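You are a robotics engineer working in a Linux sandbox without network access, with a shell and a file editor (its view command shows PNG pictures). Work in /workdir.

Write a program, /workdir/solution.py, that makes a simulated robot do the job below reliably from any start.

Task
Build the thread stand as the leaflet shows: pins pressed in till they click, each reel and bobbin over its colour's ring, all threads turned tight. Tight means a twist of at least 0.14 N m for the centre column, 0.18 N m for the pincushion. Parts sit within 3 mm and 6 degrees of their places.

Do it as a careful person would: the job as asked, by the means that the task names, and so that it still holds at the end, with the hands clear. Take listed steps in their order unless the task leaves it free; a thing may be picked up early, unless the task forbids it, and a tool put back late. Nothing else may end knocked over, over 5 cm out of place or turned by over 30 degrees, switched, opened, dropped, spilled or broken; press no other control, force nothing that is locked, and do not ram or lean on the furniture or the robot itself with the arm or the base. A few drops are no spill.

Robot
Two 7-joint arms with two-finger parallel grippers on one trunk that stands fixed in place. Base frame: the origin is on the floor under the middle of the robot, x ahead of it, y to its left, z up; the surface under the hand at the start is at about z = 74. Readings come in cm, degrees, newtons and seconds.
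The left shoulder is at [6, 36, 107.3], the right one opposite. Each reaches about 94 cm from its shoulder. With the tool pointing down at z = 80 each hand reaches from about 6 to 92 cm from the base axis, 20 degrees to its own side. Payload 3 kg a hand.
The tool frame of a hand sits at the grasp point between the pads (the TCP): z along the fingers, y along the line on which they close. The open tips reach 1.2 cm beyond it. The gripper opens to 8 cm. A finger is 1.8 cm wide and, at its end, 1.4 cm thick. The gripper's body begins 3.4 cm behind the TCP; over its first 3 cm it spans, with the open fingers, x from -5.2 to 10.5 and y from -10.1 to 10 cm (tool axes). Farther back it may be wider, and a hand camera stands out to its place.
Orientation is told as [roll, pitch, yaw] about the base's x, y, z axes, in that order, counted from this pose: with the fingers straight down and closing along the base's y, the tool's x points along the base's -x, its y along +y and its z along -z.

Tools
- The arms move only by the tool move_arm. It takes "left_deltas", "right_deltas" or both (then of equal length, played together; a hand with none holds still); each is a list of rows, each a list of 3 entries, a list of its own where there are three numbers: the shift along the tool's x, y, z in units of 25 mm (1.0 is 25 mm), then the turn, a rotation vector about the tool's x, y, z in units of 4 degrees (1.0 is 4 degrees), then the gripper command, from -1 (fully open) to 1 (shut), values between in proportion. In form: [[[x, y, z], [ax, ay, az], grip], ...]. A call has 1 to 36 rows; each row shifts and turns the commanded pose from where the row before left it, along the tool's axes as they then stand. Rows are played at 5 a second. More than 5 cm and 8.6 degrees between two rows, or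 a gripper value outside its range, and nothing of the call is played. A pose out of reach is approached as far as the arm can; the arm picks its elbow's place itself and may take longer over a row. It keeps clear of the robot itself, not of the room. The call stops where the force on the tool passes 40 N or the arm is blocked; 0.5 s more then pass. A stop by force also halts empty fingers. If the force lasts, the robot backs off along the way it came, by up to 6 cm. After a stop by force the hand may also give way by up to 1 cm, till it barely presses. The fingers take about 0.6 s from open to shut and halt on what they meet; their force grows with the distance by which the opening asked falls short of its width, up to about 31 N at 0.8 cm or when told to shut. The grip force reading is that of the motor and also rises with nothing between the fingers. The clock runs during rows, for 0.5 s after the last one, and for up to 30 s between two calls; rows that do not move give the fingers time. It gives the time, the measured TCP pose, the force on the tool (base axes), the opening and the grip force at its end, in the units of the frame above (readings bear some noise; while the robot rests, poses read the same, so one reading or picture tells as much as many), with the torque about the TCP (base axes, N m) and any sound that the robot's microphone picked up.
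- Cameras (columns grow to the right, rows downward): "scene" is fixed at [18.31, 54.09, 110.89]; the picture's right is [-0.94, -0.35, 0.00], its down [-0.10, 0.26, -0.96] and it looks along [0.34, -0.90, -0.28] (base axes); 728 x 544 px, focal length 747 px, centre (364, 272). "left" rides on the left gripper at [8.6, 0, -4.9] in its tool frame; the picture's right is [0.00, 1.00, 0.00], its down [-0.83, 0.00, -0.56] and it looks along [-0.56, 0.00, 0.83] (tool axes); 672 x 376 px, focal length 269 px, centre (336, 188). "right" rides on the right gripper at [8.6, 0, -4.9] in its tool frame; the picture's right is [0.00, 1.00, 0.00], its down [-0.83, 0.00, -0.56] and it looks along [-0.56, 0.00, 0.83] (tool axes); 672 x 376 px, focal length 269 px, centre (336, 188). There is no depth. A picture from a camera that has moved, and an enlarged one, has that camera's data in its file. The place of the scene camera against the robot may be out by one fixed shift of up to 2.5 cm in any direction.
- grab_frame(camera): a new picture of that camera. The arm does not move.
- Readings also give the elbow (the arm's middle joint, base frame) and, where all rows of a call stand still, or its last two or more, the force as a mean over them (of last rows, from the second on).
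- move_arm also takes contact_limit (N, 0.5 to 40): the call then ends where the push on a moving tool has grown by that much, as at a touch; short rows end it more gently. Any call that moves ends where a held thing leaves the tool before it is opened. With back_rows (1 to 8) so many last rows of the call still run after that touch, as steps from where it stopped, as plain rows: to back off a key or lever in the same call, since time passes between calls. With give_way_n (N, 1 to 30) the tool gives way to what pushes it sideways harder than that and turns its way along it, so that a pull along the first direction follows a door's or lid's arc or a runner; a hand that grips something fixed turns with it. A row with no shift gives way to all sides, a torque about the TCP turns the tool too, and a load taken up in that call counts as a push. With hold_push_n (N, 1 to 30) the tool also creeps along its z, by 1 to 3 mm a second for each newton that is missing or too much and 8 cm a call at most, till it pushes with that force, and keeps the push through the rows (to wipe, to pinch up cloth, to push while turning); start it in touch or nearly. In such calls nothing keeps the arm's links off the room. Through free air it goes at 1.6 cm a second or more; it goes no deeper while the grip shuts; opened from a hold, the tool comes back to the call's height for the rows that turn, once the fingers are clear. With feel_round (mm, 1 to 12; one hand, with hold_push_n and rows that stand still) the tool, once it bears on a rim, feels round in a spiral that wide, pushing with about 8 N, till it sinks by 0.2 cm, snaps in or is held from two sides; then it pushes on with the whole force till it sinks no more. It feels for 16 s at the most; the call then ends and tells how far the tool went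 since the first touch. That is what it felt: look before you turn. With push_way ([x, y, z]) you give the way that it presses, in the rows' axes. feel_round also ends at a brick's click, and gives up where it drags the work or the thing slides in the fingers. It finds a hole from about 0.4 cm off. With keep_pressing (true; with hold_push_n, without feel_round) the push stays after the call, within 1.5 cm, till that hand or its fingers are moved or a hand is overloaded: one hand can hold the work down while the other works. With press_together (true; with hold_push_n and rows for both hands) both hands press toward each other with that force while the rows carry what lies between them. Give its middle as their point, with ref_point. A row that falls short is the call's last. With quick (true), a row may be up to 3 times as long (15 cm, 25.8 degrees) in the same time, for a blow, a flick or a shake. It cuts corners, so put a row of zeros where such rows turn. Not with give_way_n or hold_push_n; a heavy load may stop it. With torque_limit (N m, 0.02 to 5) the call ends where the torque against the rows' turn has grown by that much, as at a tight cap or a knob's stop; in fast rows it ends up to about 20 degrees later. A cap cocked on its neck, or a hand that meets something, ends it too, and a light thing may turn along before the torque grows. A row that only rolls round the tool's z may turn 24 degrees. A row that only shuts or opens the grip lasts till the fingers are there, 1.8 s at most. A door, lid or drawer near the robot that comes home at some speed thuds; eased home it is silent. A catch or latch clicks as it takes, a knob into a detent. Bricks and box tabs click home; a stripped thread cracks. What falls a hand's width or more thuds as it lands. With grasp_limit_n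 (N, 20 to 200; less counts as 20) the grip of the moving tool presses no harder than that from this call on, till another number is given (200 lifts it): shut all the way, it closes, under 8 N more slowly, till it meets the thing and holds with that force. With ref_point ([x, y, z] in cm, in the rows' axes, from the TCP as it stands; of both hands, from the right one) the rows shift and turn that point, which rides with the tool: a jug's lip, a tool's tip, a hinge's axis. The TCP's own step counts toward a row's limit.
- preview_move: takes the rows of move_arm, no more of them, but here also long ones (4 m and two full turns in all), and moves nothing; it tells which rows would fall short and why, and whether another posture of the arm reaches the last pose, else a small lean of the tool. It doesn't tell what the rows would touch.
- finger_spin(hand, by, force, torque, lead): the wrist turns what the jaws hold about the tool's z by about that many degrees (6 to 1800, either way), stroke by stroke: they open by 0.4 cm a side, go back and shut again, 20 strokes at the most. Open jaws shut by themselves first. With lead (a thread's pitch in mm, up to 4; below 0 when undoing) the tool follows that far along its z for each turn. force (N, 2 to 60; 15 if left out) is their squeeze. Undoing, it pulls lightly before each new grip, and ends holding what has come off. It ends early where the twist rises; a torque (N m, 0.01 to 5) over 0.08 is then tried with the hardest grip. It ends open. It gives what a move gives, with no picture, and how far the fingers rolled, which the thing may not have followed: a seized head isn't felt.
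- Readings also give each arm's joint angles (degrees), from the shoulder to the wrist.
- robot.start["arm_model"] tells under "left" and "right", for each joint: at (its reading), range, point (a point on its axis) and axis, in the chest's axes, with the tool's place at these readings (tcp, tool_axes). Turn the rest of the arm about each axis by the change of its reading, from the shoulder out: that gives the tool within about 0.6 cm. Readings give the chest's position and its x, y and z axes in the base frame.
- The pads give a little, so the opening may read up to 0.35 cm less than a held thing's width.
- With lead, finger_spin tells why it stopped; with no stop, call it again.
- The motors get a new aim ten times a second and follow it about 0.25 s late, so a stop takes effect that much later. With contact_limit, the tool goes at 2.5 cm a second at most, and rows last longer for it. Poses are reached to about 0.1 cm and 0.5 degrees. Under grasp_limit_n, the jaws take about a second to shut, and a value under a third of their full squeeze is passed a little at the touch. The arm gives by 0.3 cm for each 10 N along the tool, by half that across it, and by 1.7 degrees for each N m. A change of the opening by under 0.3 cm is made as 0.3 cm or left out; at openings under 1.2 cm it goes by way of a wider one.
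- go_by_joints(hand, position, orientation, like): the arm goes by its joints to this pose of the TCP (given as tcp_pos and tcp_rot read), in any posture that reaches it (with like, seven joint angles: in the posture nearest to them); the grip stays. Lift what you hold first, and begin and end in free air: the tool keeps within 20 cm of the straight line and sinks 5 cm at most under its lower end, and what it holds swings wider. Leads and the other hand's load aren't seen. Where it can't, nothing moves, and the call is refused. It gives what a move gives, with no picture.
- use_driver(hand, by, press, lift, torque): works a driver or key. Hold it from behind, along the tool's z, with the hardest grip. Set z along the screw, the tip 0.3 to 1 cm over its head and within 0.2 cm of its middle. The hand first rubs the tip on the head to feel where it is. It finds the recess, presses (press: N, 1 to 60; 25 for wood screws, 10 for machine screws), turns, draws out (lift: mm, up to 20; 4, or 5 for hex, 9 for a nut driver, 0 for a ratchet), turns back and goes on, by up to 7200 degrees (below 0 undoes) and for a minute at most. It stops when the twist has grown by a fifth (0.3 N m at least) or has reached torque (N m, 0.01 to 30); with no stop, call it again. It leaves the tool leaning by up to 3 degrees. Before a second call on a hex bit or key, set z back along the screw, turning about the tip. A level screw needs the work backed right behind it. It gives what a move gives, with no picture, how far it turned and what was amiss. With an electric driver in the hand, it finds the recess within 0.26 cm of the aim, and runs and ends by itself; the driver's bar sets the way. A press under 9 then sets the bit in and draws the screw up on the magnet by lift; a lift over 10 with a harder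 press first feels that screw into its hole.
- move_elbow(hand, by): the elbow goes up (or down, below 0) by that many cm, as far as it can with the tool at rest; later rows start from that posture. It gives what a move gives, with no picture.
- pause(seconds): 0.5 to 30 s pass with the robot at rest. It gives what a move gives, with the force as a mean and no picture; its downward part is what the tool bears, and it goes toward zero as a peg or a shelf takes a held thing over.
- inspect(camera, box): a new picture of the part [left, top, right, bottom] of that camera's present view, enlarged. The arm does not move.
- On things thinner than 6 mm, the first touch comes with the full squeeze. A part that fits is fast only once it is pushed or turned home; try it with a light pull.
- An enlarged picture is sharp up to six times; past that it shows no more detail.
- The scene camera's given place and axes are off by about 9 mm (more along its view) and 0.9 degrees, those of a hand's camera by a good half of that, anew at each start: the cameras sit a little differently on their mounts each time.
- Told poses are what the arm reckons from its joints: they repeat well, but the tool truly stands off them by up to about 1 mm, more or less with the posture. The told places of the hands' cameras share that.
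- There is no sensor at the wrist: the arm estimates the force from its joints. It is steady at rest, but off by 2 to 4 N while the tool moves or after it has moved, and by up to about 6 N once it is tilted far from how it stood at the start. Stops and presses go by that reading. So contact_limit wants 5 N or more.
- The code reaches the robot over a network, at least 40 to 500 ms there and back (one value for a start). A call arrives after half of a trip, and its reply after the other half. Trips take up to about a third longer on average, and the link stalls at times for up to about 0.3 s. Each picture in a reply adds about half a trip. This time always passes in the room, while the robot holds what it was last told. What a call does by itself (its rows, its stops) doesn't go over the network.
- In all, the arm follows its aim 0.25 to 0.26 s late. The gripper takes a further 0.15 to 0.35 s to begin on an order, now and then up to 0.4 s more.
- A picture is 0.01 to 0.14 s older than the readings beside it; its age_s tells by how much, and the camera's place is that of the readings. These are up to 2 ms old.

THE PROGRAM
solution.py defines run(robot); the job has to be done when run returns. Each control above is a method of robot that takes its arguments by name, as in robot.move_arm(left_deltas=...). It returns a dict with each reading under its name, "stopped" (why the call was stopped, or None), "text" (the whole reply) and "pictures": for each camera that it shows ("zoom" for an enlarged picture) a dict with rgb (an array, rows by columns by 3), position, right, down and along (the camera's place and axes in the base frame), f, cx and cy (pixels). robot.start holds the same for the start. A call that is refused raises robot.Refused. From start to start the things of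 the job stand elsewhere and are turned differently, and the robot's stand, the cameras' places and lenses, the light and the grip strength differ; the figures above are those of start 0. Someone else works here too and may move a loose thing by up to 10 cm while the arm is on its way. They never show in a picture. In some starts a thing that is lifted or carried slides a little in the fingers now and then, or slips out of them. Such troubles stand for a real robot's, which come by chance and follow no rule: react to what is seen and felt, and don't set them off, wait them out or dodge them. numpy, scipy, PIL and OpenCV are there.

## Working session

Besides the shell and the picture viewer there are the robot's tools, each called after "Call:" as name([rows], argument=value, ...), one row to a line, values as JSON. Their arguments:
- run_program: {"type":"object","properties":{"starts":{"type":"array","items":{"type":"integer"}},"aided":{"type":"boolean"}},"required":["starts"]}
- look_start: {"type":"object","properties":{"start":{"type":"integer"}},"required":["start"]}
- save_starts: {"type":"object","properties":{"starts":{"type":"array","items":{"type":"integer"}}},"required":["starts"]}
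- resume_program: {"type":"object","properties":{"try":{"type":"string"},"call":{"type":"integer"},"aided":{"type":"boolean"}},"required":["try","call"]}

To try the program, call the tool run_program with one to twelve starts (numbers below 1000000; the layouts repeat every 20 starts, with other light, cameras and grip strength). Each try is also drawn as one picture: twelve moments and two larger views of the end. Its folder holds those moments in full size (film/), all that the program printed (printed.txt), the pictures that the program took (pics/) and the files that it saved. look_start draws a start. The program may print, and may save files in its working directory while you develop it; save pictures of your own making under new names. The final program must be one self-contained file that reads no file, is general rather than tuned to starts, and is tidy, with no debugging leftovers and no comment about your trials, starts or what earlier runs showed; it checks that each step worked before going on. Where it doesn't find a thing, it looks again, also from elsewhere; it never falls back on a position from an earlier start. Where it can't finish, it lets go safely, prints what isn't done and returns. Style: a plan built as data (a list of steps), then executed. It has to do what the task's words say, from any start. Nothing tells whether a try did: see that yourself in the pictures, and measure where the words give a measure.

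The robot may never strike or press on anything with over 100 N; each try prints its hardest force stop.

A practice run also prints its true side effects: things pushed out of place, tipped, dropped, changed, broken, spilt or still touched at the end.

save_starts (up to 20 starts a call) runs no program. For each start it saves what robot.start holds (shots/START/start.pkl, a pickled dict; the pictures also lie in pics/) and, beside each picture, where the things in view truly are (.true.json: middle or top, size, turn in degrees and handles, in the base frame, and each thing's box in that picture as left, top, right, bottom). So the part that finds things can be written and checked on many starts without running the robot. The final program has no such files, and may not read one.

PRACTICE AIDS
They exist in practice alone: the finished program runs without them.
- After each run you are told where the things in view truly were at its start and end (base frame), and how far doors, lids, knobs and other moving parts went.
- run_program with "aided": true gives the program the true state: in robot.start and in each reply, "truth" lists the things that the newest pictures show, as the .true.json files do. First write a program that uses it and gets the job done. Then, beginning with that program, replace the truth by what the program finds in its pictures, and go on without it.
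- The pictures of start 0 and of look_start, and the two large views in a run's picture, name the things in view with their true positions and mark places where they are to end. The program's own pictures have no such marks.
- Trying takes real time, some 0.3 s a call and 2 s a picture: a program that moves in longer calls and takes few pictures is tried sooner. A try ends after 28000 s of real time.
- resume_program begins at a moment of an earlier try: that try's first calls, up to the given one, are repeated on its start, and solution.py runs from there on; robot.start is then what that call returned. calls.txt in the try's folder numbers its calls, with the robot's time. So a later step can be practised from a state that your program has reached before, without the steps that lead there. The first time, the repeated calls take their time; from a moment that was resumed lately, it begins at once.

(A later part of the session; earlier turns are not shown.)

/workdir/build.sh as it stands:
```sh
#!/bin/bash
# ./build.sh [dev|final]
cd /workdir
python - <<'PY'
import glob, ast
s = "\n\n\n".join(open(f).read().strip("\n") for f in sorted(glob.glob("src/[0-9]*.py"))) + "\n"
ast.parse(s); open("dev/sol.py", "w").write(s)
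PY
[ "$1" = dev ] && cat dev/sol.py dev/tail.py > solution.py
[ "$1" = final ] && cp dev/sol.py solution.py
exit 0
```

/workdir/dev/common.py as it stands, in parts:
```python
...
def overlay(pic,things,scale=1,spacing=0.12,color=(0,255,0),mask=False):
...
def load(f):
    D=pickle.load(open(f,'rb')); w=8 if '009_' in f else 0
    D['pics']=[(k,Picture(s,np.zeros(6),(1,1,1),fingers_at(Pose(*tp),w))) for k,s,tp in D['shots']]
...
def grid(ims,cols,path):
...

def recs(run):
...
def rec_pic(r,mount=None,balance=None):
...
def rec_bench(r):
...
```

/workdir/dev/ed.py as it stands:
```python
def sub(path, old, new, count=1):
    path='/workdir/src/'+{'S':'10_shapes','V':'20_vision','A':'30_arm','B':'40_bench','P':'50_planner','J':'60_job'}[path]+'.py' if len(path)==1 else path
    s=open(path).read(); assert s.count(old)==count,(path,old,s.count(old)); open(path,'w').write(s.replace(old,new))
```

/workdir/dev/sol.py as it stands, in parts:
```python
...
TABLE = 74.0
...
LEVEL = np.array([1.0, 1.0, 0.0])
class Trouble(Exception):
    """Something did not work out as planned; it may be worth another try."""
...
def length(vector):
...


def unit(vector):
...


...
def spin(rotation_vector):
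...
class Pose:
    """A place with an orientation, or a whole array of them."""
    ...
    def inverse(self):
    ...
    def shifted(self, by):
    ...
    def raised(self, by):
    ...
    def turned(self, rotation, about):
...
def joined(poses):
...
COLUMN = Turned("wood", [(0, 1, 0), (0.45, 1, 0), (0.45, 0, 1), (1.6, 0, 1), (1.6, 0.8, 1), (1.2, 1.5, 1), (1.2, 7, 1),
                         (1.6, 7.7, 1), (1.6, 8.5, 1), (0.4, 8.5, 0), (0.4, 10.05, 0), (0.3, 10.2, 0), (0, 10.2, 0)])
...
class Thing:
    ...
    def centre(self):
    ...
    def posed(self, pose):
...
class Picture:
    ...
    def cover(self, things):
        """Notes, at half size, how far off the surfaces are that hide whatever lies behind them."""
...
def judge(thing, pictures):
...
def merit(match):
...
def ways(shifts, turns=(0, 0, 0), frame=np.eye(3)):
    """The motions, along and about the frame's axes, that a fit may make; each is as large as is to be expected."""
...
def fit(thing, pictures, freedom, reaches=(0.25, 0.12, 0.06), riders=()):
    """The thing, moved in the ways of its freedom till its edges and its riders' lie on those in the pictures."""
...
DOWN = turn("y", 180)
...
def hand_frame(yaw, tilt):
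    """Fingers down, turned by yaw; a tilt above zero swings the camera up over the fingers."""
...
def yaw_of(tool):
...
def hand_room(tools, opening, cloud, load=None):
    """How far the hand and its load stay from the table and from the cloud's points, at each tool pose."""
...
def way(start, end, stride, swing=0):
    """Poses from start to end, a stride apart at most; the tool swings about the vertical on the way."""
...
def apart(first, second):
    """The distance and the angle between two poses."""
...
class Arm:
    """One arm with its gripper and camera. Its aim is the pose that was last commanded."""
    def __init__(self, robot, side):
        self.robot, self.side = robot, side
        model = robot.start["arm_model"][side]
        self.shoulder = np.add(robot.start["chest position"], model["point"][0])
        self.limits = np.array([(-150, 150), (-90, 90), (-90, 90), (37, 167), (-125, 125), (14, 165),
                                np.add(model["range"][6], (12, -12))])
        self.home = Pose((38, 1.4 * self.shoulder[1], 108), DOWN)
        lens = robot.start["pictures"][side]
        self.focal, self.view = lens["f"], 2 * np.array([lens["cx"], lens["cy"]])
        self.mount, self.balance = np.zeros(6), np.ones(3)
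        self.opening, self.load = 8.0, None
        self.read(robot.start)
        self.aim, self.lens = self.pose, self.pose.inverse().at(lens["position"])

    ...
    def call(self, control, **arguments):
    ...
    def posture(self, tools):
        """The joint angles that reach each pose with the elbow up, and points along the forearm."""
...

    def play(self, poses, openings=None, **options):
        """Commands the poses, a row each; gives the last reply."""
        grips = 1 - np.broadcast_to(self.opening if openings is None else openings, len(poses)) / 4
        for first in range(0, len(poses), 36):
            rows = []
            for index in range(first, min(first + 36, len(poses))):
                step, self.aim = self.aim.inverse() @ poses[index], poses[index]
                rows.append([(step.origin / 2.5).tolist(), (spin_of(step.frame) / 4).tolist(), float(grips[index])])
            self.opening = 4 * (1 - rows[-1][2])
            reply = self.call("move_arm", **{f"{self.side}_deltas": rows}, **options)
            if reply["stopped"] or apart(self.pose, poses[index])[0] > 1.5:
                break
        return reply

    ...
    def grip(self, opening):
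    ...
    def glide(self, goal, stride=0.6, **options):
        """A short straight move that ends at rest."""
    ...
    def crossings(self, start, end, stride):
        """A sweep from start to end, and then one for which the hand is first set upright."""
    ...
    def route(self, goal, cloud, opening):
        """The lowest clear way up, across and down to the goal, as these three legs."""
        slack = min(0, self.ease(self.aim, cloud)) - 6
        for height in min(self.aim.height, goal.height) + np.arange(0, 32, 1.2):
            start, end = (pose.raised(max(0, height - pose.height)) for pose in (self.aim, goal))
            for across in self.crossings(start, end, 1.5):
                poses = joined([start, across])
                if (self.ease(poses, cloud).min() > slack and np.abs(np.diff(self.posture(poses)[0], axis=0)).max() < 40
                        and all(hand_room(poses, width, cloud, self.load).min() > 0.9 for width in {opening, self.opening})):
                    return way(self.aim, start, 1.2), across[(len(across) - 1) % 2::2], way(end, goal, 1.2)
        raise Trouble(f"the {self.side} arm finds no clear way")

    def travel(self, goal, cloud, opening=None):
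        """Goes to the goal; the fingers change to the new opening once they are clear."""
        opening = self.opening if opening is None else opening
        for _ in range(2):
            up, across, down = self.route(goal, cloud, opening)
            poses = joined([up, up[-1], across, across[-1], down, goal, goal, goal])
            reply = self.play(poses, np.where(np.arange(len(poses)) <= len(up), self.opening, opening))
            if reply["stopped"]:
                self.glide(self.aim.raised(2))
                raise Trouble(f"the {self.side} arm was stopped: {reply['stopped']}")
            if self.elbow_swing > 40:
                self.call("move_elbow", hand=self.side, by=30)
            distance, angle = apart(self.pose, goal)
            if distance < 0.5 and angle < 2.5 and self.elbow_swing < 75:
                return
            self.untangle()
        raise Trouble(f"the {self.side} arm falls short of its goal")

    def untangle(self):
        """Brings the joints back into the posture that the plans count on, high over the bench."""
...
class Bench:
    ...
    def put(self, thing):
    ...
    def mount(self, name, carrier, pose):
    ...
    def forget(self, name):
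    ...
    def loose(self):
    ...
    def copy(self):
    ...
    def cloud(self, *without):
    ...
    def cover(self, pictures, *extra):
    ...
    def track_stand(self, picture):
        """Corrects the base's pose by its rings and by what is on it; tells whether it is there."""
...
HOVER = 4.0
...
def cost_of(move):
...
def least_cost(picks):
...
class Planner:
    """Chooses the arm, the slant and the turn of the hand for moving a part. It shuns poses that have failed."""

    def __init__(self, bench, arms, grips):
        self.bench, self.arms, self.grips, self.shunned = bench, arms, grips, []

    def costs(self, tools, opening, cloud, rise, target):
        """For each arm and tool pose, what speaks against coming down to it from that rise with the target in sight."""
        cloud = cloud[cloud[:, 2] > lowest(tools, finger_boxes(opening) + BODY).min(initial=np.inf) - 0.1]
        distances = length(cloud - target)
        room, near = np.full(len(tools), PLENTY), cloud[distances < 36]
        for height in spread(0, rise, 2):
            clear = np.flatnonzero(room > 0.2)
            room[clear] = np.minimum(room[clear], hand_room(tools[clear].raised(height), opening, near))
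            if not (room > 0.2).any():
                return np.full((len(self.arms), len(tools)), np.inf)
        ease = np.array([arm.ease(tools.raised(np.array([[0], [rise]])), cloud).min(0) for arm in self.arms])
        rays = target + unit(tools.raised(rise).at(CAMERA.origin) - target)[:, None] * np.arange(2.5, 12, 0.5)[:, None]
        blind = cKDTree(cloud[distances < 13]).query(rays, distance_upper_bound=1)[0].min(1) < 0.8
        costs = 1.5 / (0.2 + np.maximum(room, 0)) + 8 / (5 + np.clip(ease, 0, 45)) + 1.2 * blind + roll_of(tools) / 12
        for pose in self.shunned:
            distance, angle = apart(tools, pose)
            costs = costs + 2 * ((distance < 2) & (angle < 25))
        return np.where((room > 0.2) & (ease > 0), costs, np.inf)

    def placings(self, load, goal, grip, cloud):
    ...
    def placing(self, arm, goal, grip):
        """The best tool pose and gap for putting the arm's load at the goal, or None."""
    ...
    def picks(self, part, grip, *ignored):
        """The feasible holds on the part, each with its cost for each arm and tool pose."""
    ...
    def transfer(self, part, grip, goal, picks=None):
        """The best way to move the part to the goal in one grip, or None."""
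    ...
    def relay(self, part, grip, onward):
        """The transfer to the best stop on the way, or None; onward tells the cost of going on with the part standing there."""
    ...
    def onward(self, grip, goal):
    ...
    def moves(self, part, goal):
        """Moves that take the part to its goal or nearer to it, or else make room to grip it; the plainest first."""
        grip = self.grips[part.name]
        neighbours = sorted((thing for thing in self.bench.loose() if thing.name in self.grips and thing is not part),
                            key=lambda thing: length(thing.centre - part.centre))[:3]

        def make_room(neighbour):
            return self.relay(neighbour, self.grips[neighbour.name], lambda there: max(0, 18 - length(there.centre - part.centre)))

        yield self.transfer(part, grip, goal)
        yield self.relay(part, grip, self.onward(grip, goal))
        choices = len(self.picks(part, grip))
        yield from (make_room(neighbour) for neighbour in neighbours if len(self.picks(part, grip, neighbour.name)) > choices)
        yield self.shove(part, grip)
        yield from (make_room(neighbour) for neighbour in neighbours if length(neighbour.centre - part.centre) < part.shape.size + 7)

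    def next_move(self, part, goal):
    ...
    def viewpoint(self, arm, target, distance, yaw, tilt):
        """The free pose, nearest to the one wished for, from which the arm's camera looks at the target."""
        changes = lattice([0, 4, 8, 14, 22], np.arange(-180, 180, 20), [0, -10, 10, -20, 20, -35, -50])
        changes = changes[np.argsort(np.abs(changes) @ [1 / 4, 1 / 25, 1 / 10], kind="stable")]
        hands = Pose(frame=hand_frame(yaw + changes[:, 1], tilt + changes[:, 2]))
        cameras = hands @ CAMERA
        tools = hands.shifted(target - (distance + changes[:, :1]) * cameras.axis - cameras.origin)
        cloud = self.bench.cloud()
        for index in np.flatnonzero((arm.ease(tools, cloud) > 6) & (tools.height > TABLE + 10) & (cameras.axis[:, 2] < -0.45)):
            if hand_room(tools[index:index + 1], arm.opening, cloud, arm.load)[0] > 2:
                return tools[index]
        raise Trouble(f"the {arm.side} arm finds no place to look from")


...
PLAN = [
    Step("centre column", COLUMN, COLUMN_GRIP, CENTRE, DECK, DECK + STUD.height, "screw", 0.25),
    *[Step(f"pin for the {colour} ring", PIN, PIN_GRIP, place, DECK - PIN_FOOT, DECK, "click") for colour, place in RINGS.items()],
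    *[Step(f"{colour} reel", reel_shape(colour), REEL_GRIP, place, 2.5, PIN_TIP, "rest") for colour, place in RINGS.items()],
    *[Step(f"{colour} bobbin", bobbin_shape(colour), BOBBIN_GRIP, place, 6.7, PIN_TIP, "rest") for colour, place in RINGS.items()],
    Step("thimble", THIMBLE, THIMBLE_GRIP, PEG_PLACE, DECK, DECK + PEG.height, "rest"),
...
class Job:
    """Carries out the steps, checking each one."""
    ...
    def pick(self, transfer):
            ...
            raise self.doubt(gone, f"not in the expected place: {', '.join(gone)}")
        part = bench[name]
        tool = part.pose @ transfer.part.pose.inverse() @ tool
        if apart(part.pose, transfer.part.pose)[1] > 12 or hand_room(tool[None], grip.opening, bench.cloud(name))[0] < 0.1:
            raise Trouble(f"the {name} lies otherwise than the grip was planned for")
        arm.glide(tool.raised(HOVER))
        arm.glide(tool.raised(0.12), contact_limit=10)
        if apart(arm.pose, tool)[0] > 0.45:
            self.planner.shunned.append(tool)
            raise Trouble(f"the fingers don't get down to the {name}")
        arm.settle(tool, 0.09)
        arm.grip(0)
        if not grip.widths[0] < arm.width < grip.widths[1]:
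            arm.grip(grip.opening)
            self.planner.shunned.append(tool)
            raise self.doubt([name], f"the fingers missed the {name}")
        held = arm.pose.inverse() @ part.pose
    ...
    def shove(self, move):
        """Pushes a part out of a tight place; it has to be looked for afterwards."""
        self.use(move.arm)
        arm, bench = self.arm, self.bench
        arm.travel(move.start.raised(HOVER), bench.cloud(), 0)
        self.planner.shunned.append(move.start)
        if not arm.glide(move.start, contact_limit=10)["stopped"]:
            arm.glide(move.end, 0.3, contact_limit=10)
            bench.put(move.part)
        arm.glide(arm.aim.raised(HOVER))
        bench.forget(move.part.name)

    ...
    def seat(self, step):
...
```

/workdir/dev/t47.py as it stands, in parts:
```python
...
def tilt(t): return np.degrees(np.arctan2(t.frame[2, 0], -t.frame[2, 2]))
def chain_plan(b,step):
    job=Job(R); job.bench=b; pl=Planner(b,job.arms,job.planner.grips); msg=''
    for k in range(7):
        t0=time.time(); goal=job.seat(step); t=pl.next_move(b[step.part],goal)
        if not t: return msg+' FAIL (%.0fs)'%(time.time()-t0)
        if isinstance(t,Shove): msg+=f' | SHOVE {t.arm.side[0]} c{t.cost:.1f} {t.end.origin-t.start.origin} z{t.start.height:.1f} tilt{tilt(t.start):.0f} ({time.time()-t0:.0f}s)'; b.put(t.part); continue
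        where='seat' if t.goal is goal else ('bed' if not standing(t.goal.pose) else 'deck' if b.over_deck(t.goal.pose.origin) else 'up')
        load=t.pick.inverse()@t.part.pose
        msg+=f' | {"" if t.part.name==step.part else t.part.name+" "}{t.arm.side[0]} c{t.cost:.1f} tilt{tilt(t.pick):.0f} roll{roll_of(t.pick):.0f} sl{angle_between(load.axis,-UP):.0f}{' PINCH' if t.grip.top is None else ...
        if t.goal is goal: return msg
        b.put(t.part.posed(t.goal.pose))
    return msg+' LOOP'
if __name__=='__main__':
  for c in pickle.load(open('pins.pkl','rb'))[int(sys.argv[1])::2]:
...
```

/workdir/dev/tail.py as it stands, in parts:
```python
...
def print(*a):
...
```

Call:
resume_program(try="runs/025_start60", call=269, aided=true)

```text
start 60: the program ran to its end; ended at 889 s after 20 calls; force stops 0; side effects: rs blue bobbin is still touched; picture: runs/028_start60/film.png
truly, at the start (base frame, cm): stand base middle [46.0, -26.5, 75.8], turned -90.0 degrees; red reel middle [36.3, -7.9, 76.1], turned 138.0 degrees; red bobbin middle [42.3, -3.5, 74.6], turned 121.0 degrees; yellow reel middle [53.7, -13.3, 76.1], turned 90.0 degrees; yellow bobbin middle [42.2, -11.5, 74.6], turned 82.0 degrees; blue reel middle [60.7, 9.6, 76.1], turned 173.0 degrees; blue bobbin middle [33.8, -33.5, 74.6], turned 58.0 degrees; green reel middle [35.8, 0.4, 76.1], turned -91.0 degrees; green bobbin middle [44.7, -39.9, 74.6], turned 132.0 degrees; thimble middle [43.3, -57.0, 75.1], turned 34.0 degrees; button dish middle [48.6, -48.4, 74.9], turned 3.0 degrees; reel pin middle [49.5, 3.5, 78.4], turned 90.0 degrees; reel pin middle [49.5, -1.5, 78.4], turned 90.0 degrees; reel pin middle [49.5, -6.5, 78.4], turned 90.0 degrees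; reel pin middle [49.5, -11.5, 78.4], turned 90.0 degrees; centre column middle [36.0, -40.5, 75.6], turned -46.0 degrees
truly, at the end (base frame, cm): stand base middle [46.0, -26.5, 75.8], turned -90.0 degrees; blue reel middle [49.7, -32.6, 78.6], turned 152.0 degrees; blue bobbin middle [33.8, -33.5, 84.6], turned 57.0 degrees; green reel middle [42.5, -32.7, 78.6], turned -92.0 degrees; green bobbin middle [42.5, -32.7, 81.3], turned 166.0 degrees; thimble middle [43.3, -57.0, 75.1], turned 34.0 degrees; button dish middle [48.6, -48.4, 74.9], turned 3.0 degrees; reel pin middle [49.6, -32.7, 79.0], turned 91.0 degrees; reel pin middle [42.4, -32.7, 79.0], turned 60.0 degrees; centre column middle [46.0, -26.5, 81.3], turned 40.0 degrees; handle nut middle [45.0, 44.9, 86.7], turned -90.0 degrees; iron handle middle [45.0, 39.2, 83.1], turned -90.0 degrees; handle nut middle [45.0, 33.5, 86.7], turned -90.0 degrees; heat knob middle [45.0, 39.2, 80.9], turned -90.0 degrees; iron hood middle [45.0, 38.8, 77.9], turned -90.0 degrees; soleplate middle [45.0, 38.1, 81.0], turned -90.0 degrees
[33.72, -33.38, 95.67] [-117.9, 31.7, 118.9, 152.0, 163.7, -33.0, -45.2]

 [33.78, -33.39, 93.7] [-114.1, 31.6, 115.0, 153.4, 159.9, -29.5, -42.1]
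refused [54, -31, 107] 5 True; refused [54, -31, 107] -110 True; refused [54, -31, 107] 5 False; 
 [33.71, -33.39, 91.67] [-109.4, 31.7, 110.3, 154.7, 155.2, -26.5, -38.0]
refused [54, -31, 107] 5 True; refused [54, -31, 107] -110 True; refused [54, -31, 107] 5 False; 
 [33.74, -33.39, 89.74] [-104.6, 31.5, 105.5, 155.7, 150.5, -23.6, -33.8]
refused [54, -31, 107] 5 True; refused [54, -31, 107] -110 True; refused [54, -31, 107] 5 False; 
 [33.78, -33.47, 87.68] [-99.5, 31.1, 100.3, 156.7, 145.4, -20.3, -29.2]
refused [54, -31, 107] 5 True; refused [54, -31, 107] -110 True; refused [54, -31, 107] 5 False; 
 [33.76, -33.39, 85.75] [-93.8, 29.2, 94.0, 157.1, 143.4, -16.5, -27.8]
refused [54, -31, 107] 5 True; refused [54, -31, 107] -110 True; refused [54, -31, 107] 5 False;
```

```bash
cd /workdir && (cat dev/sol.py; cat <<'EOF'


def run(robot):
    s=robot.start
    st=dict(s); st['arm_model']={'right':{'point':[[6,-36,0]],'range':[[0,0]]*6+[[-209,119]]}}; st['pictures']={'right':dict(f=269,cx=336,cy=188,position=[0,0,0])}
    class R:
        start=st; Refused=robot.Refused
        def __getattr__(self,n):
            def f(**k):
                r=getattr(robot,n)(**k); print(n,r['right_tcp_pos'],r['right_tcp_rot'],r['right_joint angles'],[l[:150] for l in r['text'].split('\n') if 'reach' in l]); return r
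            return f
    arm=Arm(R(),'right'); arm.opening=0
    outward=unit((arm.aim.origin-arm.shoulder)*LEVEL)
    arm.glide(Pose(arm.aim.origin,hand_frame(yaw_of(arm.aim),0)).shifted(10*outward),1.5)
    arm.glide(Pose(arm.shoulder+55*outward,hand_frame(yaw_of(arm.aim),0)),1.5)
    arm.call('move_elbow',hand='right',by=30)
    try: arm.untangle()
    except Trouble as t: print(t)
EOF
) > solution.py
```

```text
(no output)
```

Call:
resume_program(try="runs/025_start60", call=269, aided=true)

```text
start 60: the program ran to its end; ended at 884 s after 5 calls; force stops 0; side effects: rs blue bobbin is still touched; picture: runs/029_start60/film.png
truly, at the start (base frame, cm): stand base middle [46.0, -26.5, 75.8], turned -90.0 degrees; red reel middle [36.3, -7.9, 76.1], turned 138.0 degrees; red bobbin middle [42.3, -3.5, 74.6], turned 121.0 degrees; yellow reel middle [53.7, -13.3, 76.1], turned 90.0 degrees; yellow bobbin middle [42.2, -11.5, 74.6], turned 82.0 degrees; blue reel middle [60.7, 9.6, 76.1], turned 173.0 degrees; blue bobbin middle [33.8, -33.5, 74.6], turned 58.0 degrees; green reel middle [35.8, 0.4, 76.1], turned -91.0 degrees; green bobbin middle [44.7, -39.9, 74.6], turned 132.0 degrees; thimble middle [43.3, -57.0, 75.1], turned 34.0 degrees; button dish middle [48.6, -48.4, 74.9], turned 3.0 degrees; reel pin middle [49.5, 3.5, 78.4], turned 90.0 degrees; reel pin middle [49.5, -1.5, 78.4], turned 90.0 degrees; reel pin middle [49.5, -6.5, 78.4], turned 90.0 degrees; reel pin middle [49.5, -11.5, 78.4], turned 90.0 degrees; centre column middle [36.0, -40.5, 75.6], turned -46.0 degrees
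truly, at the end (base frame, cm): stand base middle [46.0, -26.5, 75.8], turned -90.0 degrees; red reel middle [42.4, -20.1, 78.6], turned 3.0 degrees; yellow reel middle [49.6, -20.2, 78.6], turned 99.0 degrees; blue reel middle [49.7, -32.6, 78.6], turned 152.0 degrees; blue bobbin middle [35.1, -33.2, 94.7], turned 57.0 degrees; green reel middle [42.5, -32.7, 78.6], turned -92.0 degrees; green bobbin middle [42.5, -32.7, 81.3], turned 166.0 degrees; thimble middle [43.3, -57.0, 75.1], turned 34.0 degrees; button dish middle [48.6, -48.4, 74.9], turned 3.0 degrees; reel pin middle [42.4, -20.2, 79.0], turned 91.0 degrees; reel pin middle [49.6, -32.7, 79.0], turned 91.0 degrees; reel pin middle [42.4, -32.7, 79.0], turned 60.0 degrees; centre column middle [46.0, -26.5, 81.3], turned 40.0 degrees; pincushion middle [31.6, -51.6, 76.5], turned 140.0 degrees; handle nut middle [45.0, 44.9, 86.7], turned -90.0 degrees; iron handle middle [45.0, 39.2, 83.1], turned -90.0 degrees
move_arm [34.45, -33.31, 95.54] [0.9, 20.9, -120.0] [-116.5, 29.5, 118.7, 150.8, 163.8, -32.6, -44.2] ['right hand out of reach, approached as far as the arm can: row 1 (row 1: joint 5, 6 at its end (1 is at the shoulder); short by 0.7 cm and 2.0 degrees']
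move_arm [35.12, -33.09, 95.66] [1.3, 20.7, -119.9] [-115.0, 28.7, 117.9, 149.7, 163.8, -32.5, -43.9] ['right hand out of reach, approached as far as the arm can: row 1 (row 1: joint 5, 6 at its end (1 is at the shoulder); short by 0.8 cm and 1.0 degrees']
move_elbow [35.1, -33.11, 95.64] [1.3, 20.7, -119.9] [-115.1, 28.7, 118.0, 149.7, 163.8, -32.5, -43.9] ['right hand out of reach, approached as far as the arm can: row 1']
move_arm [35.13, -33.13, 95.75] [1.3, 20.7, -119.9] [-115.2, 28.8, 118.2, 149.7, 163.8, -32.7, -43.8] ['right hand out of reach, approached as far as the arm can: row 1 (row 1: joint 5, 6 at its end (1 is at the shoulder); short by 1.3 cm and 0.0 degrees']
the right arm refuses: it found no way there; nothing moved
```

```bash
cd /workdir && python - <<'EOF' > /tmp/model.txt
import pickle
s=pickle.load(open('/workdir/shots/0/start.pkl','rb'))
print('MODEL =',repr({k:(v if isinstance(v,list) else v.tolist() if hasattr(v,'tolist') else v) for k,v in s['arm_model']['right'].items()}))
EOF
cat /tmp/model.txt; (cat dev/sol.py /tmp/model.txt; cat <<'EOF'


def fk(joints):
    pose=Pose(MODEL['tcp'],np.array(MODEL['tool_axes']).T)
    for point,axis,change in reversed(list(zip(MODEL['point'],MODEL['axis'],joints-np.array(MODEL['at'])))):
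        pose=pose.turned(spin(np.array(axis)*change),np.array(point))
    return pose.shifted(np.array([0,0,107.3]))
def run(robot):
    s=robot.start; J=[np.array(s['right_joint angles'])]
    st=dict(s); st['arm_model']={'right':MODEL}; st['pictures']={'right':dict(f=269,cx=336,cy=188,position=[0,0,0])}
    class R:
        start=st; Refused=robot.Refused
        def __getattr__(self,n):
            def f(**k):
                r=getattr(robot,n)(**k); J[0]=np.array(r['right_joint angles']); print(n,r['right_tcp_pos'],r['right_tcp_rot'],r['right_joint angles'],[l[60:150] for l in r['text'].split('\n') if 'reach' in l]); return r
            return f
    arm=Arm(R(),'right'); arm.opening=0
    print(apart(fk(J[0]),arm.pose))
    N=np.array([5,-11,0,131,0,60,0.])
    for k in range(8):
        step=N-J[0]; step*=min(1,30/np.abs(step).max())
        goal=fk(J[0]+step); print('goal',goal.origin.round(1),goal.axis.round(2))
        arm.glide(goal.raised(max(0,95-goal.height)),1.5)
        try:
            arm.call('go_by_joints',hand='right',position=[54,-31,107],orientation=[0,0,5],like=N.tolist()); break
        except Trouble as t: print(t)
EOF
) > solution.py
```

```text
MODEL = {'at': [-19.88, -19.2, -0.3, 138.39, -0.12, 60.78, -20.15], 'range': [[-164.0, 164.0], [-99.0, 99.0], [-164.0, 164.0], [6.0, 174.0], [-164.0, 164.0], [-33.0, 179.0], [-209.0, 119.0]], 'point': [[6.0, -36.0, 0.0], [6.0, -36.0, 0.0], [-3.77, -32.47, 29.84], [3.54, -35.16, 32.56], [38.79, -48.08, 21.03], [38.79, -48.08, 21.03], [47.06, -51.11, 10.34]], 'axis': [[0.0, 0.0, 1.0], [0.3401, 0.9404, 0.0], [-0.3093, 0.1118, 0.9444], [0.3447, 0.9387, 0.0017], [0.8198, -0.3001, -0.4877], [0.3438, 0.9391, -0.0001], [0.0005, -0.0003, -1.0]], 'slides': [False, False, False, False, False, False, False], 'tcp':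 [47.07, -51.11, 0.34], 'tool_axes': [[-1.0, -0.0008, -0.0005], [-0.0008, 1.0, -0.0003], [0.0005, -0.0003, -1.0]]}
```

Call:
resume_program(try="runs/025_start60", call=269, aided=true)

```text
start 60: the program ran to its end; ended at 906 s after 16 calls; force stops 0; side effects: rs blue bobbin is still touched; picture: runs/030_start60/film.png
truly, at the start (base frame, cm): stand base middle [46.0, -26.5, 75.8], turned -90.0 degrees; red reel middle [36.3, -7.9, 76.1], turned 138.0 degrees; red bobbin middle [42.3, -3.5, 74.6], turned 121.0 degrees; yellow reel middle [53.7, -13.3, 76.1], turned 90.0 degrees; yellow bobbin middle [42.2, -11.5, 74.6], turned 82.0 degrees; blue reel middle [60.7, 9.6, 76.1], turned 173.0 degrees; blue bobbin middle [33.8, -33.5, 74.6], turned 58.0 degrees; green reel middle [35.8, 0.4, 76.1], turned -91.0 degrees; green bobbin middle [44.7, -39.9, 74.6], turned 132.0 degrees; thimble middle [43.3, -57.0, 75.1], turned 34.0 degrees; button dish middle [48.6, -48.4, 74.9], turned 3.0 degrees; reel pin middle [49.5, 3.5, 78.4], turned 90.0 degrees; reel pin middle [49.5, -1.5, 78.4], turned 90.0 degrees; reel pin middle [49.5, -6.5, 78.4], turned 90.0 degrees; reel pin middle [49.5, -11.5, 78.4], turned 90.0 degrees; centre column middle [36.0, -40.5, 75.6], turned -46.0 degrees
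truly, at the end (base frame, cm): blue bobbin middle [76.6, -15.3, 95.0], turned 160.0 degrees; leaflet middle [76.5, -16.9, 87.3], turned -86.0 degrees; handle nut middle [45.0, 44.9, 86.7], turned -90.0 degrees; iron handle middle [45.0, 39.2, 83.1], turned -90.0 degrees; handle nut middle [45.0, 33.5, 86.7], turned -90.0 degrees; heat knob middle [45.0, 39.2, 80.9], turned -90.0 degrees; iron hood middle [45.0, 38.8, 77.9], turned -90.0 degrees; soleplate middle [45.0, 38.1, 81.0], turned -90.0 degrees
(np.float64(0.06987933981070373), np.float64(0.08735270191804886))
goal [ 43.4 -37.9  89.8] [ 0.39  0.19 -0.9 ]
move_arm [43.4, -37.99, 95.13] [21.0, 15.9, -100.0] [-107.2, 27.9, 110.1, 145.0, 142.2, -24.8, -45.6] []
the right arm refuses: it found no way there; nothing moved
goal [ 53. -39.  92.] [ 0.55  0.2  -0.81]
move_arm [53.01, -39.01, 94.89] [34.9, 7.0, -79.4] [-88.7, 26.9, 92.8, 137.0, 125.1, -16.0, -52.5] []
the right arm refuses: it found no way there; nothing moved
goal [ 60.5 -37.1  94.1] [ 0.61  0.3  -0.74]
move_arm [60.48, -37.08, 95.07] [42.4, -4.8, -58.6] [-74.5, 35.1, 82.7, 129.6, 107.1, -14.2, -62.1] []
the right arm refuses: it found no way there; nothing moved
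goal [ 65.2 -32.5  94.2] [ 0.56  0.42 -0.72]
move_arm [65.17, -32.5, 94.96] [42.4, -15.1, -37.2] [-64.0, 54.0, 82.0, 114.2, 113.4, -25.7, -101.0] []
the right arm refuses: it found no way there; nothing moved
goal [ 69.9 -28.7  92.6] [ 0.6   0.44 -0.67]
move_arm [69.85, -28.65, 94.93] [40.3, -28.6, -23.9] [-54.4, 56.1, 78.3, 107.0, 107.8, -23.9, -113.5] []
the right arm refuses: it found no way there; nothing moved
goal [ 72.8 -24.2  94.1] [ 0.6   0.49 -0.63]
move_arm [72.79, -24.23, 95.06] [36.4, -38.9, -10.5] [-47.1, 59.8, 77.1, 100.4, 105.6, -23.1, -127.6] []
the right arm refuses: it found no way there; nothing moved
goal [ 74.7 -20.1  94.9] [ 0.61  0.53 -0.59]
move_arm [74.81, -20.18, 94.97] [31.1, -46.6, 1.3] [-41.7, 63.9, 77.6, 96.0, 100.2, -23.2, -135.6] []
the right arm refuses: it found no way there; nothing moved
goal [ 75.8 -15.9  95.2] [ 0.6   0.58 -0.55]
move_arm [75.74, -15.87, 95.16] [25.3, -52.5, 13.2] [-36.7, 66.1, 77.4, 91.5, 101.5, -21.9, -147.0] []
the right arm refuses: it found no way there; nothing moved
```

```bash
cd /workdir/dev && python - <<'EOF'
from ed import sub
sub('A','''        self.home = Pose((38, 1.4 * self.shoulder[1], 108), DOWN)
''','''        self.home, self.failures = Pose((44, 1.65 * self.shoulder[1], 120), DOWN), []
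''')
sub('A','''    def play(self, poses, openings=None, **options):
''','''    def reluctance(self, tools):
        """Grows with each failure of this arm at about the same place, and faster if the hand was also turned alike."""
        total = np.zeros(len(tools))
        for failure in self.failures:
            total += (length((tools.origin - failure.origin) * LEVEL) < 2) * (1 + 2 * (apart(tools, failure)[1] < 25))
        return total

    def play(self, poses, openings=None, **options):
''')
sub('A','''            for across in self.crossings(start, end, 1.5):
                poses = joined([start, across])
                if (self.ease(poses, cloud).min() > slack and np.abs(np.diff(self.posture(poses)[0], axis=0)).max() < 40
                        and all(hand_room(poses, width, cloud, self.load).min() > 0.9 for width in {opening, self.opening})):
                    return way(self.aim, start, 1.2), across[(len(across) - 1) % 2::2], way(end, goal, 1.2)
        raise Trouble(f"the {self.side} arm finds no clear way")

    def travel(self, goal, cloud, opening=None):
        """Goes to the goal; the fingers change to the new opening once they are clear."""
        opening = self.opening if opening is None else opening
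        for _ in range(2):
''','''            up, down = way(self.aim, start, 1.2), way(end, goal, 1.2)
            for across in self.crossings(start, end, 1.5):
                level, poses = joined([start, across]), joined([up, across, down])
                if (self.ease(poses, cloud).min() > slack and np.abs(np.diff(self.posture(poses)[0], axis=0)).max() < 40
                        and all(hand_room(level, width, cloud, self.load).min() > 0.9 for width in {opening, self.opening})):
                    return up, across[(len(across) - 1) % 2::2], down
        raise Trouble(f"the {self.side} arm finds no clear way")

    def travel(self, goal, cloud, opening=None):
        """Goes to the goal; the fingers change to the new opening once they are clear."""
        opening = self.opening if opening is None else opening
        self.failures.append(goal)
        for _ in range(2):
''')
sub('A','''            if distance < 0.5 and angle < 2.5 and self.elbow_swing < 75:
                return
''','''            if distance < 0.5 and angle < 2.5 and self.elbow_swing < 75:
                self.failures.pop()
                return
''')
sub('P','''    """Chooses the arm, the slant and the turn of the hand for moving a part. It shuns poses that have failed."""

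    def __init__(self, bench, arms, grips):
        self.bench, self.arms, self.grips, self.shunned = bench, arms, grips, []
''','''    """Chooses the arm, the slant and the turn of the hand for moving a part."""

    def __init__(self, bench, arms, grips):
        self.bench, self.arms, self.grips = bench, arms, grips
''')
sub('P','''        ease = np.array([arm.ease(tools.raised(np.array([[0], [rise]])), cloud).min(0) for arm in self.arms])
''','''        stations, slack = tools.raised(np.array([[0], [rise], [8], [12]])), np.array([[0], [0], [4], [4]])
        ease = np.array([(arm.ease(stations, cloud) + slack).min(0) for arm in self.arms])
''')
sub('P','''        for pose in self.shunned:
            distance, angle = apart(tools, pose)
            costs = costs + 2 * ((distance < 2) & (angle < 25))
        return np.where((room > 0.2) & (ease > 0), costs, np.inf)
''','''        return np.where((room > 0.2) & (ease > 0), costs + [arm.reluctance(tools) for arm in self.arms], np.inf)
''')
sub('P','''        yield self.transfer(part, grip, goal)
        yield self.relay(part, grip, self.onward(grip, goal))
''','''        direct = self.transfer(part, grip, goal)
        yield direct if cost_of(direct) < 12 else None
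        yield self.relay(part, grip, self.onward(grip, goal))
        yield direct
''')
sub('P','''        for index in np.flatnonzero((arm.ease(tools, cloud) > 6) & (tools.height > TABLE + 10) & (cameras.axis[:, 2] < -0.45)):
''','''        sound = (arm.ease(tools, cloud) > 6) & (arm.reluctance(tools) < 2)
        for index in np.flatnonzero(sound & (tools.height > TABLE + 10) & (cameras.axis[:, 2] < -0.45)):
''')
sub('J','self.planner.shunned.append(tool)','arm.failures.append(tool)',2)
sub('J','self.planner.shunned.append(move.start)','arm.failures.append(move.start)')
EOF
cd .. && ./build.sh && cat > dev/t56.py <<'EOF'
# whole job planned offline on every layout, with routes
from common import *
from t47 import R, tilt
np.set_printoptions(precision=0,suppress=True,linewidth=220)
def first_bench(run):
    RR=recs(run); n=[k for k in sorted(RR) if RR[k]['tag'].startswith('pick')][0]; return rec_bench(RR[n])
def simulate(b):
    job=Job(R); job.bench=b; pl=job.planner=Planner(b,job.arms,job.planner.grips); out=[]
    for a in job.arms: a.aim=a.pose=a.home
    def go(a,goal,opening,tag):
        for o in job.arms:
            if o is not a and apart(o.aim,o.home)[0]>5: go(o,o.home,o.opening,'home')
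        try: legs=joined(a.route(goal,b.cloud(),opening)); e=a.ease(legs,b.cloud()).min(); 
        except Trouble as t: out.append(f'!!NOROUTE {tag} {a.side[0]} {a.aim.origin}->{goal.origin}'); e=0
        if e<-2: out.append(f'({tag} e{e:.0f})')
        a.aim=a.pose=goal; a.opening=opening
    def do(t,label):
        a=t.arm; go(a,t.pick.raised(HOVER),t.grip.opening,label+' pick'); a.aim=a.pose=t.pick; a.opening=1.0
        a.load=t.part.posed(t.pick.inverse()@t.part.pose); b.forget(t.part.name)
        place,gap=pl.placing(a,t.goal,t.grip); go(a,place.raised(t.goal.lead+1.2-gap),1.0,label+' place')
        a.load=None; a.opening=t.grip.opening; a.aim=a.pose=place.raised(3.5); b.put(t.part.posed(t.goal.pose))
        e=a.ease(t.pick,b.cloud())
        if a.side=='left' or t.cost>5.5 or label[0]=='*' or e<3: out.append(f'{label}:{a.side[0]} c{t.cost:.1f} t{tilt(t.pick):.0f} e{e:.0f} {t.part.centre[:2]}')
    for step in PLAN:
        part,later=b[step.part],Planner(b.copy(),pl.arms,pl.grips)
        if part not in b.loose(): continue
        for e in PLAN[:PLAN.index(step)]: later.bench.mount(e.part,'base',Pose((*e.place,e.height)))
        now,lat=(least_cost(p.picks(part,step.grip)) for p in (pl,later))
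        if lat>max(now+1,3) and (t:=pl.relay(part,step.grip,later.onward(step.grip,job.seat(step)))): do(t,'*out '+step.part)
    for step in PLAN:
        for k in range(6):
            goal=job.seat(step); t=pl.next_move(b[step.part],goal)
            if not t or isinstance(t,Shove): out.append(f'!!FAIL {step.part} {b[step.part].centre}'); break
            do(t,('' if t.goal is goal or step.shape is COLUMN else '*relay ')+t.part.name)
            if t.goal is goal: break
        b.mount(step.part,'base',Pose((*step.place,step.height)))
    return out
if __name__=='__main__':
    runs={}
    for d in sorted(glob.glob('/workdir/runs/02[0-5]_*/recs.pkl')): name=d.split('/')[-2]; runs[int(name.split('start')[1])%20]=name
    for lay in sorted(runs)[int(sys.argv[1])::2]:
        t0=time.time(); print(lay,' | '.join(simulate(first_bench(runs[lay]))),f'({time.time()-t0:.0f}s)',flush=True)
EOF
cd dev; (python t56.py 0 > /tmp/a0 2>&1 & python t56.py 1 > /tmp/a1 2>&1; wait; cat /tmp/a0 /tmp/a1 | sort -n | cut -c1-700)
```

```text
Still running in the background as job /tmp/bash_jobs.1000/fdfcb59499ca (pid 7632).
```

```bash
cat /tmp/bash_jobs.1000/fdfcb59499ca/stdout | sed 's/pin for the //g' | cut -c1-900
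```

```text
0 *out blue bobbin:r c6.4 t22 e5 [ 34. -33.] | centre column:r c6.4 t-12 e7 [ 36. -40.] | *relay thimble:r c2.1 t0 e18 [ 43. -57.] | *relay thimble:r c2.0 t0 e10 [ 36. -13.] | *relay thimble:r c1.6 t0 e25 [36. -1.] | *relay thimble:r c1.6 t-0 e32 [43. -2.] | *relay thimble:r c1.6 t-0 e28 [40. -2.] | *relay thimble:r c1.6 t-0 e28 [40. -2.] | *relay pincushion:r c4.1 t-22 e10 [ 32. -52.] (108s)
1 red reel:r c5.5 t32 e10 [83.  2.] | thimble:r c6.6 t45 e47 [ 59. -54.] (35s)
2 *relay thimble:r c1.8 t0 e43 [ 63. -18.] | *relay thimble:r c1.5 t0 e45 [58. -4.] | *relay thimble:r c1.5 t0 e36 [42.  3.] | *relay thimble:r c1.5 t0 e38 [42.  5.] | *relay thimble:r c1.5 t0 e38 [42.  5.] | *relay thimble:r c1.5 t0 e38 [42.  5.] (84s)
3 thimble:r c6.5 t45 e28 [ 71. -45.] (36s)
4 *relay thimble:r c1.9 t0 e23 [ 51. -33.] | *relay thimble:r c1.5 t0 e31 [ 49. -12.] | *relay thimble:r c1.4 t-0 e44 [54.  1.] | *relay thimble:r c1.4 t-0 e44 [54.  1.] | *relay thimble:r c1.4 t-0 e44 [54.  1.] | *relay thimble:r c1.4 t-0 e44 [54.  1.] (95s)
5 *out blue bobbin:r c3.0 t0 e46 [ 68. -20.] | centre column:l c9.6 t45 e21 [ 42. -20.] | thimble:r c7.7 t-22 e18 [ 43. -42.] (39s)
6 yellow bobbin:r c5.8 t32 e3 [82.  6.] | (thimble pick e-4) | thimble:r c10.6 t32 e8 [ 50. -19.] | (button dish pick e-3) (36s)
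7 thimble:r c8.0 t32 e27 [ 42. -36.] (37s)
8 *relay thimble:r c1.6 t0 e29 [ 51. -55.] | *relay thimble:r c1.6 t0 e28 [ 52. -23.] | *relay thimble:r c1.5 t0 e33 [ 52. -15.] | *relay thimble:r c1.4 t-0 e40 [52. -3.] | *relay thimble:r c1.4 t0 e48 [56.  2.] | *relay thimble:r c1.4 t0 e44 [55. -1.] (75s)
9 centre column:r c8.7 t-25 e2 [ 64. -16.] | (thimble place e-5) | thimble:r c11.4 t32 e30 [ 47. -35.] | (button dish pick e-3) (35s)
10 *relay thimble:r c1.9 t0 e45 [ 70. -24.] | (thimble place e-2) | thimble:r c10.1 t32 e21 [51. -5.] | (button dish pick e-6) (36s)
11 centre column:r c4.6 t-25 e3 [ 48. -23.] | (thimble place e-4) | thimble:r c8.4 t45 e18 [ 43. -43.] (36s)
12 thimble:r c6.4 t45 e39 [ 57. -52.] (33s)
13 *relay thimble:r c1.7 t0 e38 [ 58. -53.] | *relay thimble:r c1.7 t0 e20 [ 49. -25.] | *relay thimble:r c1.5 t0 e36 [ 53. -11.] | *relay thimble:r c1.5 t-0 e42 [54. -3.] | *relay thimble:r c1.5 t-0 e42 [54. -3.] | *relay thimble:r c1.5 t-0 e42 [54. -3.] (81s)
14 thimble:r c7.9 t45 e39 [ 54. -19.] (42s)
15 thimble:r c6.5 t45 e45 [ 63. -41.] (28s)
16 *relay thimble:r c2.0 t0 e46 [ 70. -48.] | *relay thimble:r c2.7 t0 e7 [ 42. -40.] | *relay thimble:r c2.2 t0 e12 [ 43. -25.] | *relay thimble:r c1.7 t-0 e24 [ 45. -11.] | *relay thimble:r c1.7 t-0 e24 [ 45. -11.] | *relay thimble:r c1.7 t-0 e24 [ 45. -11.] (63s)
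17 centre column:l c11.6 t45 e8 [ 48. -39.] | *relay thimble:r c2.3 t0 e6 [ 41. -28.] | *relay thimble:r c1.6 t0 e21 [ 44. -13.] | *relay thimble:r c1.5 t-0 e40 [51. -1.] | *relay thimble:r c1.5 t-0 e40 [51. -1.] | *relay thimble:r c1.5 t-0 e40 [51. -1.] | *relay thimble:r c1.5 t-0 e40 [51. -1.] (74s)
18 *relay thimble:r c1.8 t-0 e43 [ 66. -19.] | *relay thimble:r c1.5 t0 e28 [43. -6.] | *relay thimble:r c1.4 t0 e45 [51.  6.] | *relay thimble:r c1.4 t0 e45 [51.  6.] | *relay thimble:r c1.4 t0 e45 [51.  6.] | *relay thimble:r c1.4 t0 e45 [51.  6.] (61s)
19 green bobbin:r c7.8 t45 e25 [ 40. -34.] | yellow bobbin:r c6.6 t22 e9 [ 32. -22.] | red bobbin:r c3.7 t0 e3 [ 32. -15.] | *relay thimble:r c2.7 t0 e35 [ 58. -32.] | *relay thimble:r c3.0 t0 e2 [ 33. -17.] | *relay thimble:r c1.7 t0 e23 [39. -5.] | *relay thimble:r c1.5 t0 e36 [44.  1.] | *relay thimble:r c1.4 t0 e47 [59. -2.] | *relay thimble:r c1.4 t0 e47 [59. -2.] | pincushion:l c7.7 t0 e31 [ 35. -33.] (92s)
```

```bash
cd /workdir/dev && python - <<'EOF'
from ed import sub
sub('P','''        direct = self.transfer(part, grip, goal)
        yield direct if cost_of(direct) < 12 else None
        yield self.relay(part, grip, self.onward(grip, goal))
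        yield direct
''','''        yield self.transfer(part, grip, goal)
        yield self.relay(part, grip, self.onward(grip, goal))
''')
sub('P','''        return np.where((room > 0.2) & (ease > 0), costs + [arm.reluctance(tools) for arm in self.arms], np.inf)
''','''        reluctance = np.array([arm.reluctance(tools) for arm in self.arms])
        return np.where((room > 0.2) & (ease > 0) & (reluctance < 7), costs + reluctance, np.inf)
''')
sub('/workdir/dev/t56.py','''e{e:.0f} {t.part.centre[:2]}')''','''e{e:.0f}/{a.ease(place,b.cloud()):.0f} {t.part.centre[:2]}')''')
EOF
cd .. && ./build.sh && cd dev; (python t56.py 0 > /tmp/a0 2>&1 & python t56.py 1 > /tmp/a1 2>&1; wait; cat /tmp/a0 /tmp/a1 | sort -n | cut -c1-700)
```

```text
0 *out blue bobbin:r c6.4 t22 e5/42 [ 34. -33.] | centre column:r c6.4 t-12 e7/5 [ 36. -40.] | *relay thimble:r c2.1 t0 e18/10 [ 43. -57.] | thimble:l c12.3 t45 e36/29 [ 36. -13.] | *relay pincushion:r c4.1 t-22 e10/22 [ 32. -52.] (53s)
1 red reel:r c5.5 t32 e10/36 [83.  2.] | thimble:r c6.6 t45 e47/37 [ 59. -54.] (29s)
2 thimble:l c13.9 t32 e20/22 [ 63. -18.] (28s)
3 thimble:r c6.5 t45 e28/35 [ 71. -45.] (29s)
4 thimble:l c12.5 t45 e17/20 [ 51. -33.] (35s)
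5 *out blue bobbin:r c3.0 t0 e46/47 [ 68. -20.] | centre column:l c9.6 t45 e21/36 [ 42. -20.] | thimble:r c7.7 t-22 e18/23 [ 43. -42.] (30s)
6 yellow bobbin:r c5.8 t32 e3/45 [82.  6.] | (thimble pick e-4) | thimble:r c10.6 t32 e8/1 [ 50. -19.] | (button dish pick e-3) (32s)
7 thimble:r c8.0 t32 e27/16 [ 42. -36.] (27s)
8 *relay thimble:r c1.6 t0 e29/28 [ 51. -55.] | thimble:l c12.3 t45 e31/24 [ 52. -23.] (35s)
9 centre column:r c8.7 t-25 e2/22 [ 64. -16.] | (thimble place e-5) | thimble:r c11.4 t32 e30/0 [ 47. -35.] | (button dish pick e-3) (28s)
10 *relay thimble:r c1.9 t0 e45/32 [ 70. -24.] | (thimble place e-2) | thimble:r c10.1 t32 e21/1 [51. -5.] | (button dish pick e-6) (33s)
11 centre column:r c4.6 t-25 e3/29 [ 48. -23.] | (thimble place e-4) | thimble:r c8.4 t45 e18/6 [ 43. -43.] (28s)
12 thimble:r c6.4 t45 e39/46 [ 57. -52.] (27s)
13 *relay thimble:r c1.7 t0 e38/20 [ 58. -53.] | thimble:l c12.3 t45 e32/26 [ 49. -25.] (34s)
14 thimble:r c7.9 t45 e39/8 [ 54. -19.] (38s)
15 thimble:r c6.5 t45 e45/51 [ 63. -41.] (26s)
16 *relay thimble:r c2.0 t0 e46/7 [ 70. -48.] | thimble:l c12.5 t45 e18/25 [ 42. -40.] (34s)
17 centre column:l c11.6 t45 e8/38 [ 48. -39.] | thimble:l c12.3 t45 e30/25 [ 41. -28.] (31s)
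18 *relay thimble:r c1.8 t-0 e43/28 [ 66. -19.] | thimble:l c12.3 t45 e31/25 [43. -6.] (32s)
19 green bobbin:r c7.8 t45 e25/17 [ 40. -34.] | yellow bobbin:r c6.6 t22 e9/40 [ 32. -22.] | red bobbin:r c3.7 t0 e3/15 [ 32. -15.] | *relay thimble:r c2.7 t0 e35/2 [ 58. -32.] | (thimble place e-3) | thimble:l c12.3 t45 e45/27 [ 33. -17.] | (home e-3) | pincushion:l c7.7 t0 e31/51 [ 35. -33.] (49s)
```

```bash
cd /workdir/dev && cat > t57.py <<'EOF'
from common import *
np.set_printoptions(precision=2,suppress=True,linewidth=220)
ims=[]
for run in sorted(glob.glob('/workdir/runs/02[2-5]_*/recs.pkl')):
    name=run.split('/')[-2]; RR=recs(name)
    for n,r in RR.items():
        if not r['tag'].startswith('leave') or not r['file']: continue
        b=rec_bench(r); d=b['button dish']
        if d.pose is None or d.pose.height<83 or 'button dish' in b.riders: continue
        p=rec_pic(r); b.cover([p]); b.track_stand(p)
        part=d.posed(b['base'].pose@Pose((0,0,10.7)))
        seen=fit(part,[p],ways((0.05,0.05,0.3)),(0.3,0.15,0.06)); m=judge(seen,[p])
        print(name,n,np.array(m),round(merit(m),2),seen.centre-part.centre)
        if merit(m)<0.55: ims.append(overlay(p,[seen],1))
grid(ims[:4],2,'/workdir/pics/a.png')
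EOF
python t57.py; cd ..; grep -n -B12 -A22 "no longer on its seat" runs/025_start56/log.txt | cut -c1-170 | grep -v move_a
```

```text
023_start48 307 [0.81 0.97 0.83] 0.79 [-0.02  0.03 -0.02]
023_start50 295 [0.78 0.95 0.8 ] 0.76 [ 0.04  0.1  -0.04]
023_start51 271 [0.86 0.93 0.82] 0.82 [ 0.04  0.   -0.03]
024_start52 416 [0.86 0.96 0.8 ] 0.84 [-0.05  0.01  0.01]
024_start54 610 [0.77 0.65 0.81] 0.58 [-0.03 -0.06 -0.01]
025_start56 334 [0.77 0.68 0.8 ] 0.6 [ 0.14 -0.03  0.05]
025_start57 286 [0.86 0.95 0.83] 0.83 [-0.    0.12 -0.04]
025_start58 295 [0.9  0.88 0.82] 0.82 [-0.01 -0.04  0.06]
025_start59 324 [0.83 0.42 0.8 ] 0.49 [ 0.09 -0.02 -0.02]
025_start61 293 [0.78 0.28 0.84] 0.38 [-0.1  -0.07 -0.05]
523-  347 t1031 r finger {'by': 720.0, 'force': 20, 'torque': 0.3, 'lead': 1.25} [53.45 -26.83 88.52] [0.5 -0.4 -3.3] F[-2 1 0] w6.22 J[51 10 -39 141 12 32 5] fingers rol
524-  348 t1088 r finger {'by': 720.0, 'force': 20, 'torque': 0.3, 'lead': 1.25} [53.51 -26.81 88.69] [0.5 0.0 -3.6] F[-2 1 -1] w6.29 J[49 9 -37 140 11 32 6] fingers roll
525-  349 t1102 r finger {'by': 720.0, 'force': 20, 'torque': 0.3, 'lead': 1.25} [53.53 -26.82 88.69] [0.4 -0.1 -22.5] F[1 -0 1] w6.19 J[50 9 -38 141 11 32 25] fingers ro
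528-  352 picture look_at/looks_round
530-  354 t1112 r move_e {'by': 30} [44.90 -25.29 95.38] [-0.1 -10.2 -9.1] F[1 0 0] w5.41 J[43 -19 -30 159 -26 31 45] right hand out of reach, approached as far as the ar
531-  355 picture look_at/looks_round
533-  357 t1118 r move_e {'by': 30} [52.24 -35.36 95.38] [0.2 -10.2 81.2] F[1 0 1] w5.41 J[53 -8 -55 144 6 40 -88] right hand out of reach, approached as far as the arm c
534-  358 picture look_at/looks_round
535:!! the yellow bobbin is no longer on its seat
536-=== yellow bobbin call 358 wall 933
539-  361 t1127 r move_e {'by': 30} [56.97 -20.50 92.77] [0.0 20.1 -18.2] F[3 2 -1] w0.00 J[47 21 -36 115 24 68 17] right hand out of reach, approached as far as the arm 
540-  362 picture look_at/looks_round
542-  364 picture look_at/looks_round
544-  366 picture look_at/looks_round
545-   seek yellow bobbin True [57.30 -20.63 80.83] ax[0.01 0.01 1.00] [0.86 0.93 2.21] 
547-  368 picture look_at/looks_round
549-  370 picture look_at/looks_round
550-   refit yellow bobbin True [57.29 -20.60 80.83] ax[0.01 0.01 1.00] [0.93 1.00 1.83] 
553-  373 t1155 r move_e {'by': 30} [37.99 -50.39 108.02] [0.0 -0.1 -0.1] F[2 2 -0] w0.00 J[-11 -37 -12 151 -8 65 -17] right hand out of reach, approached as far as the a
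554-The thread stand is built.
555-=== END calls 373 wall 949
```

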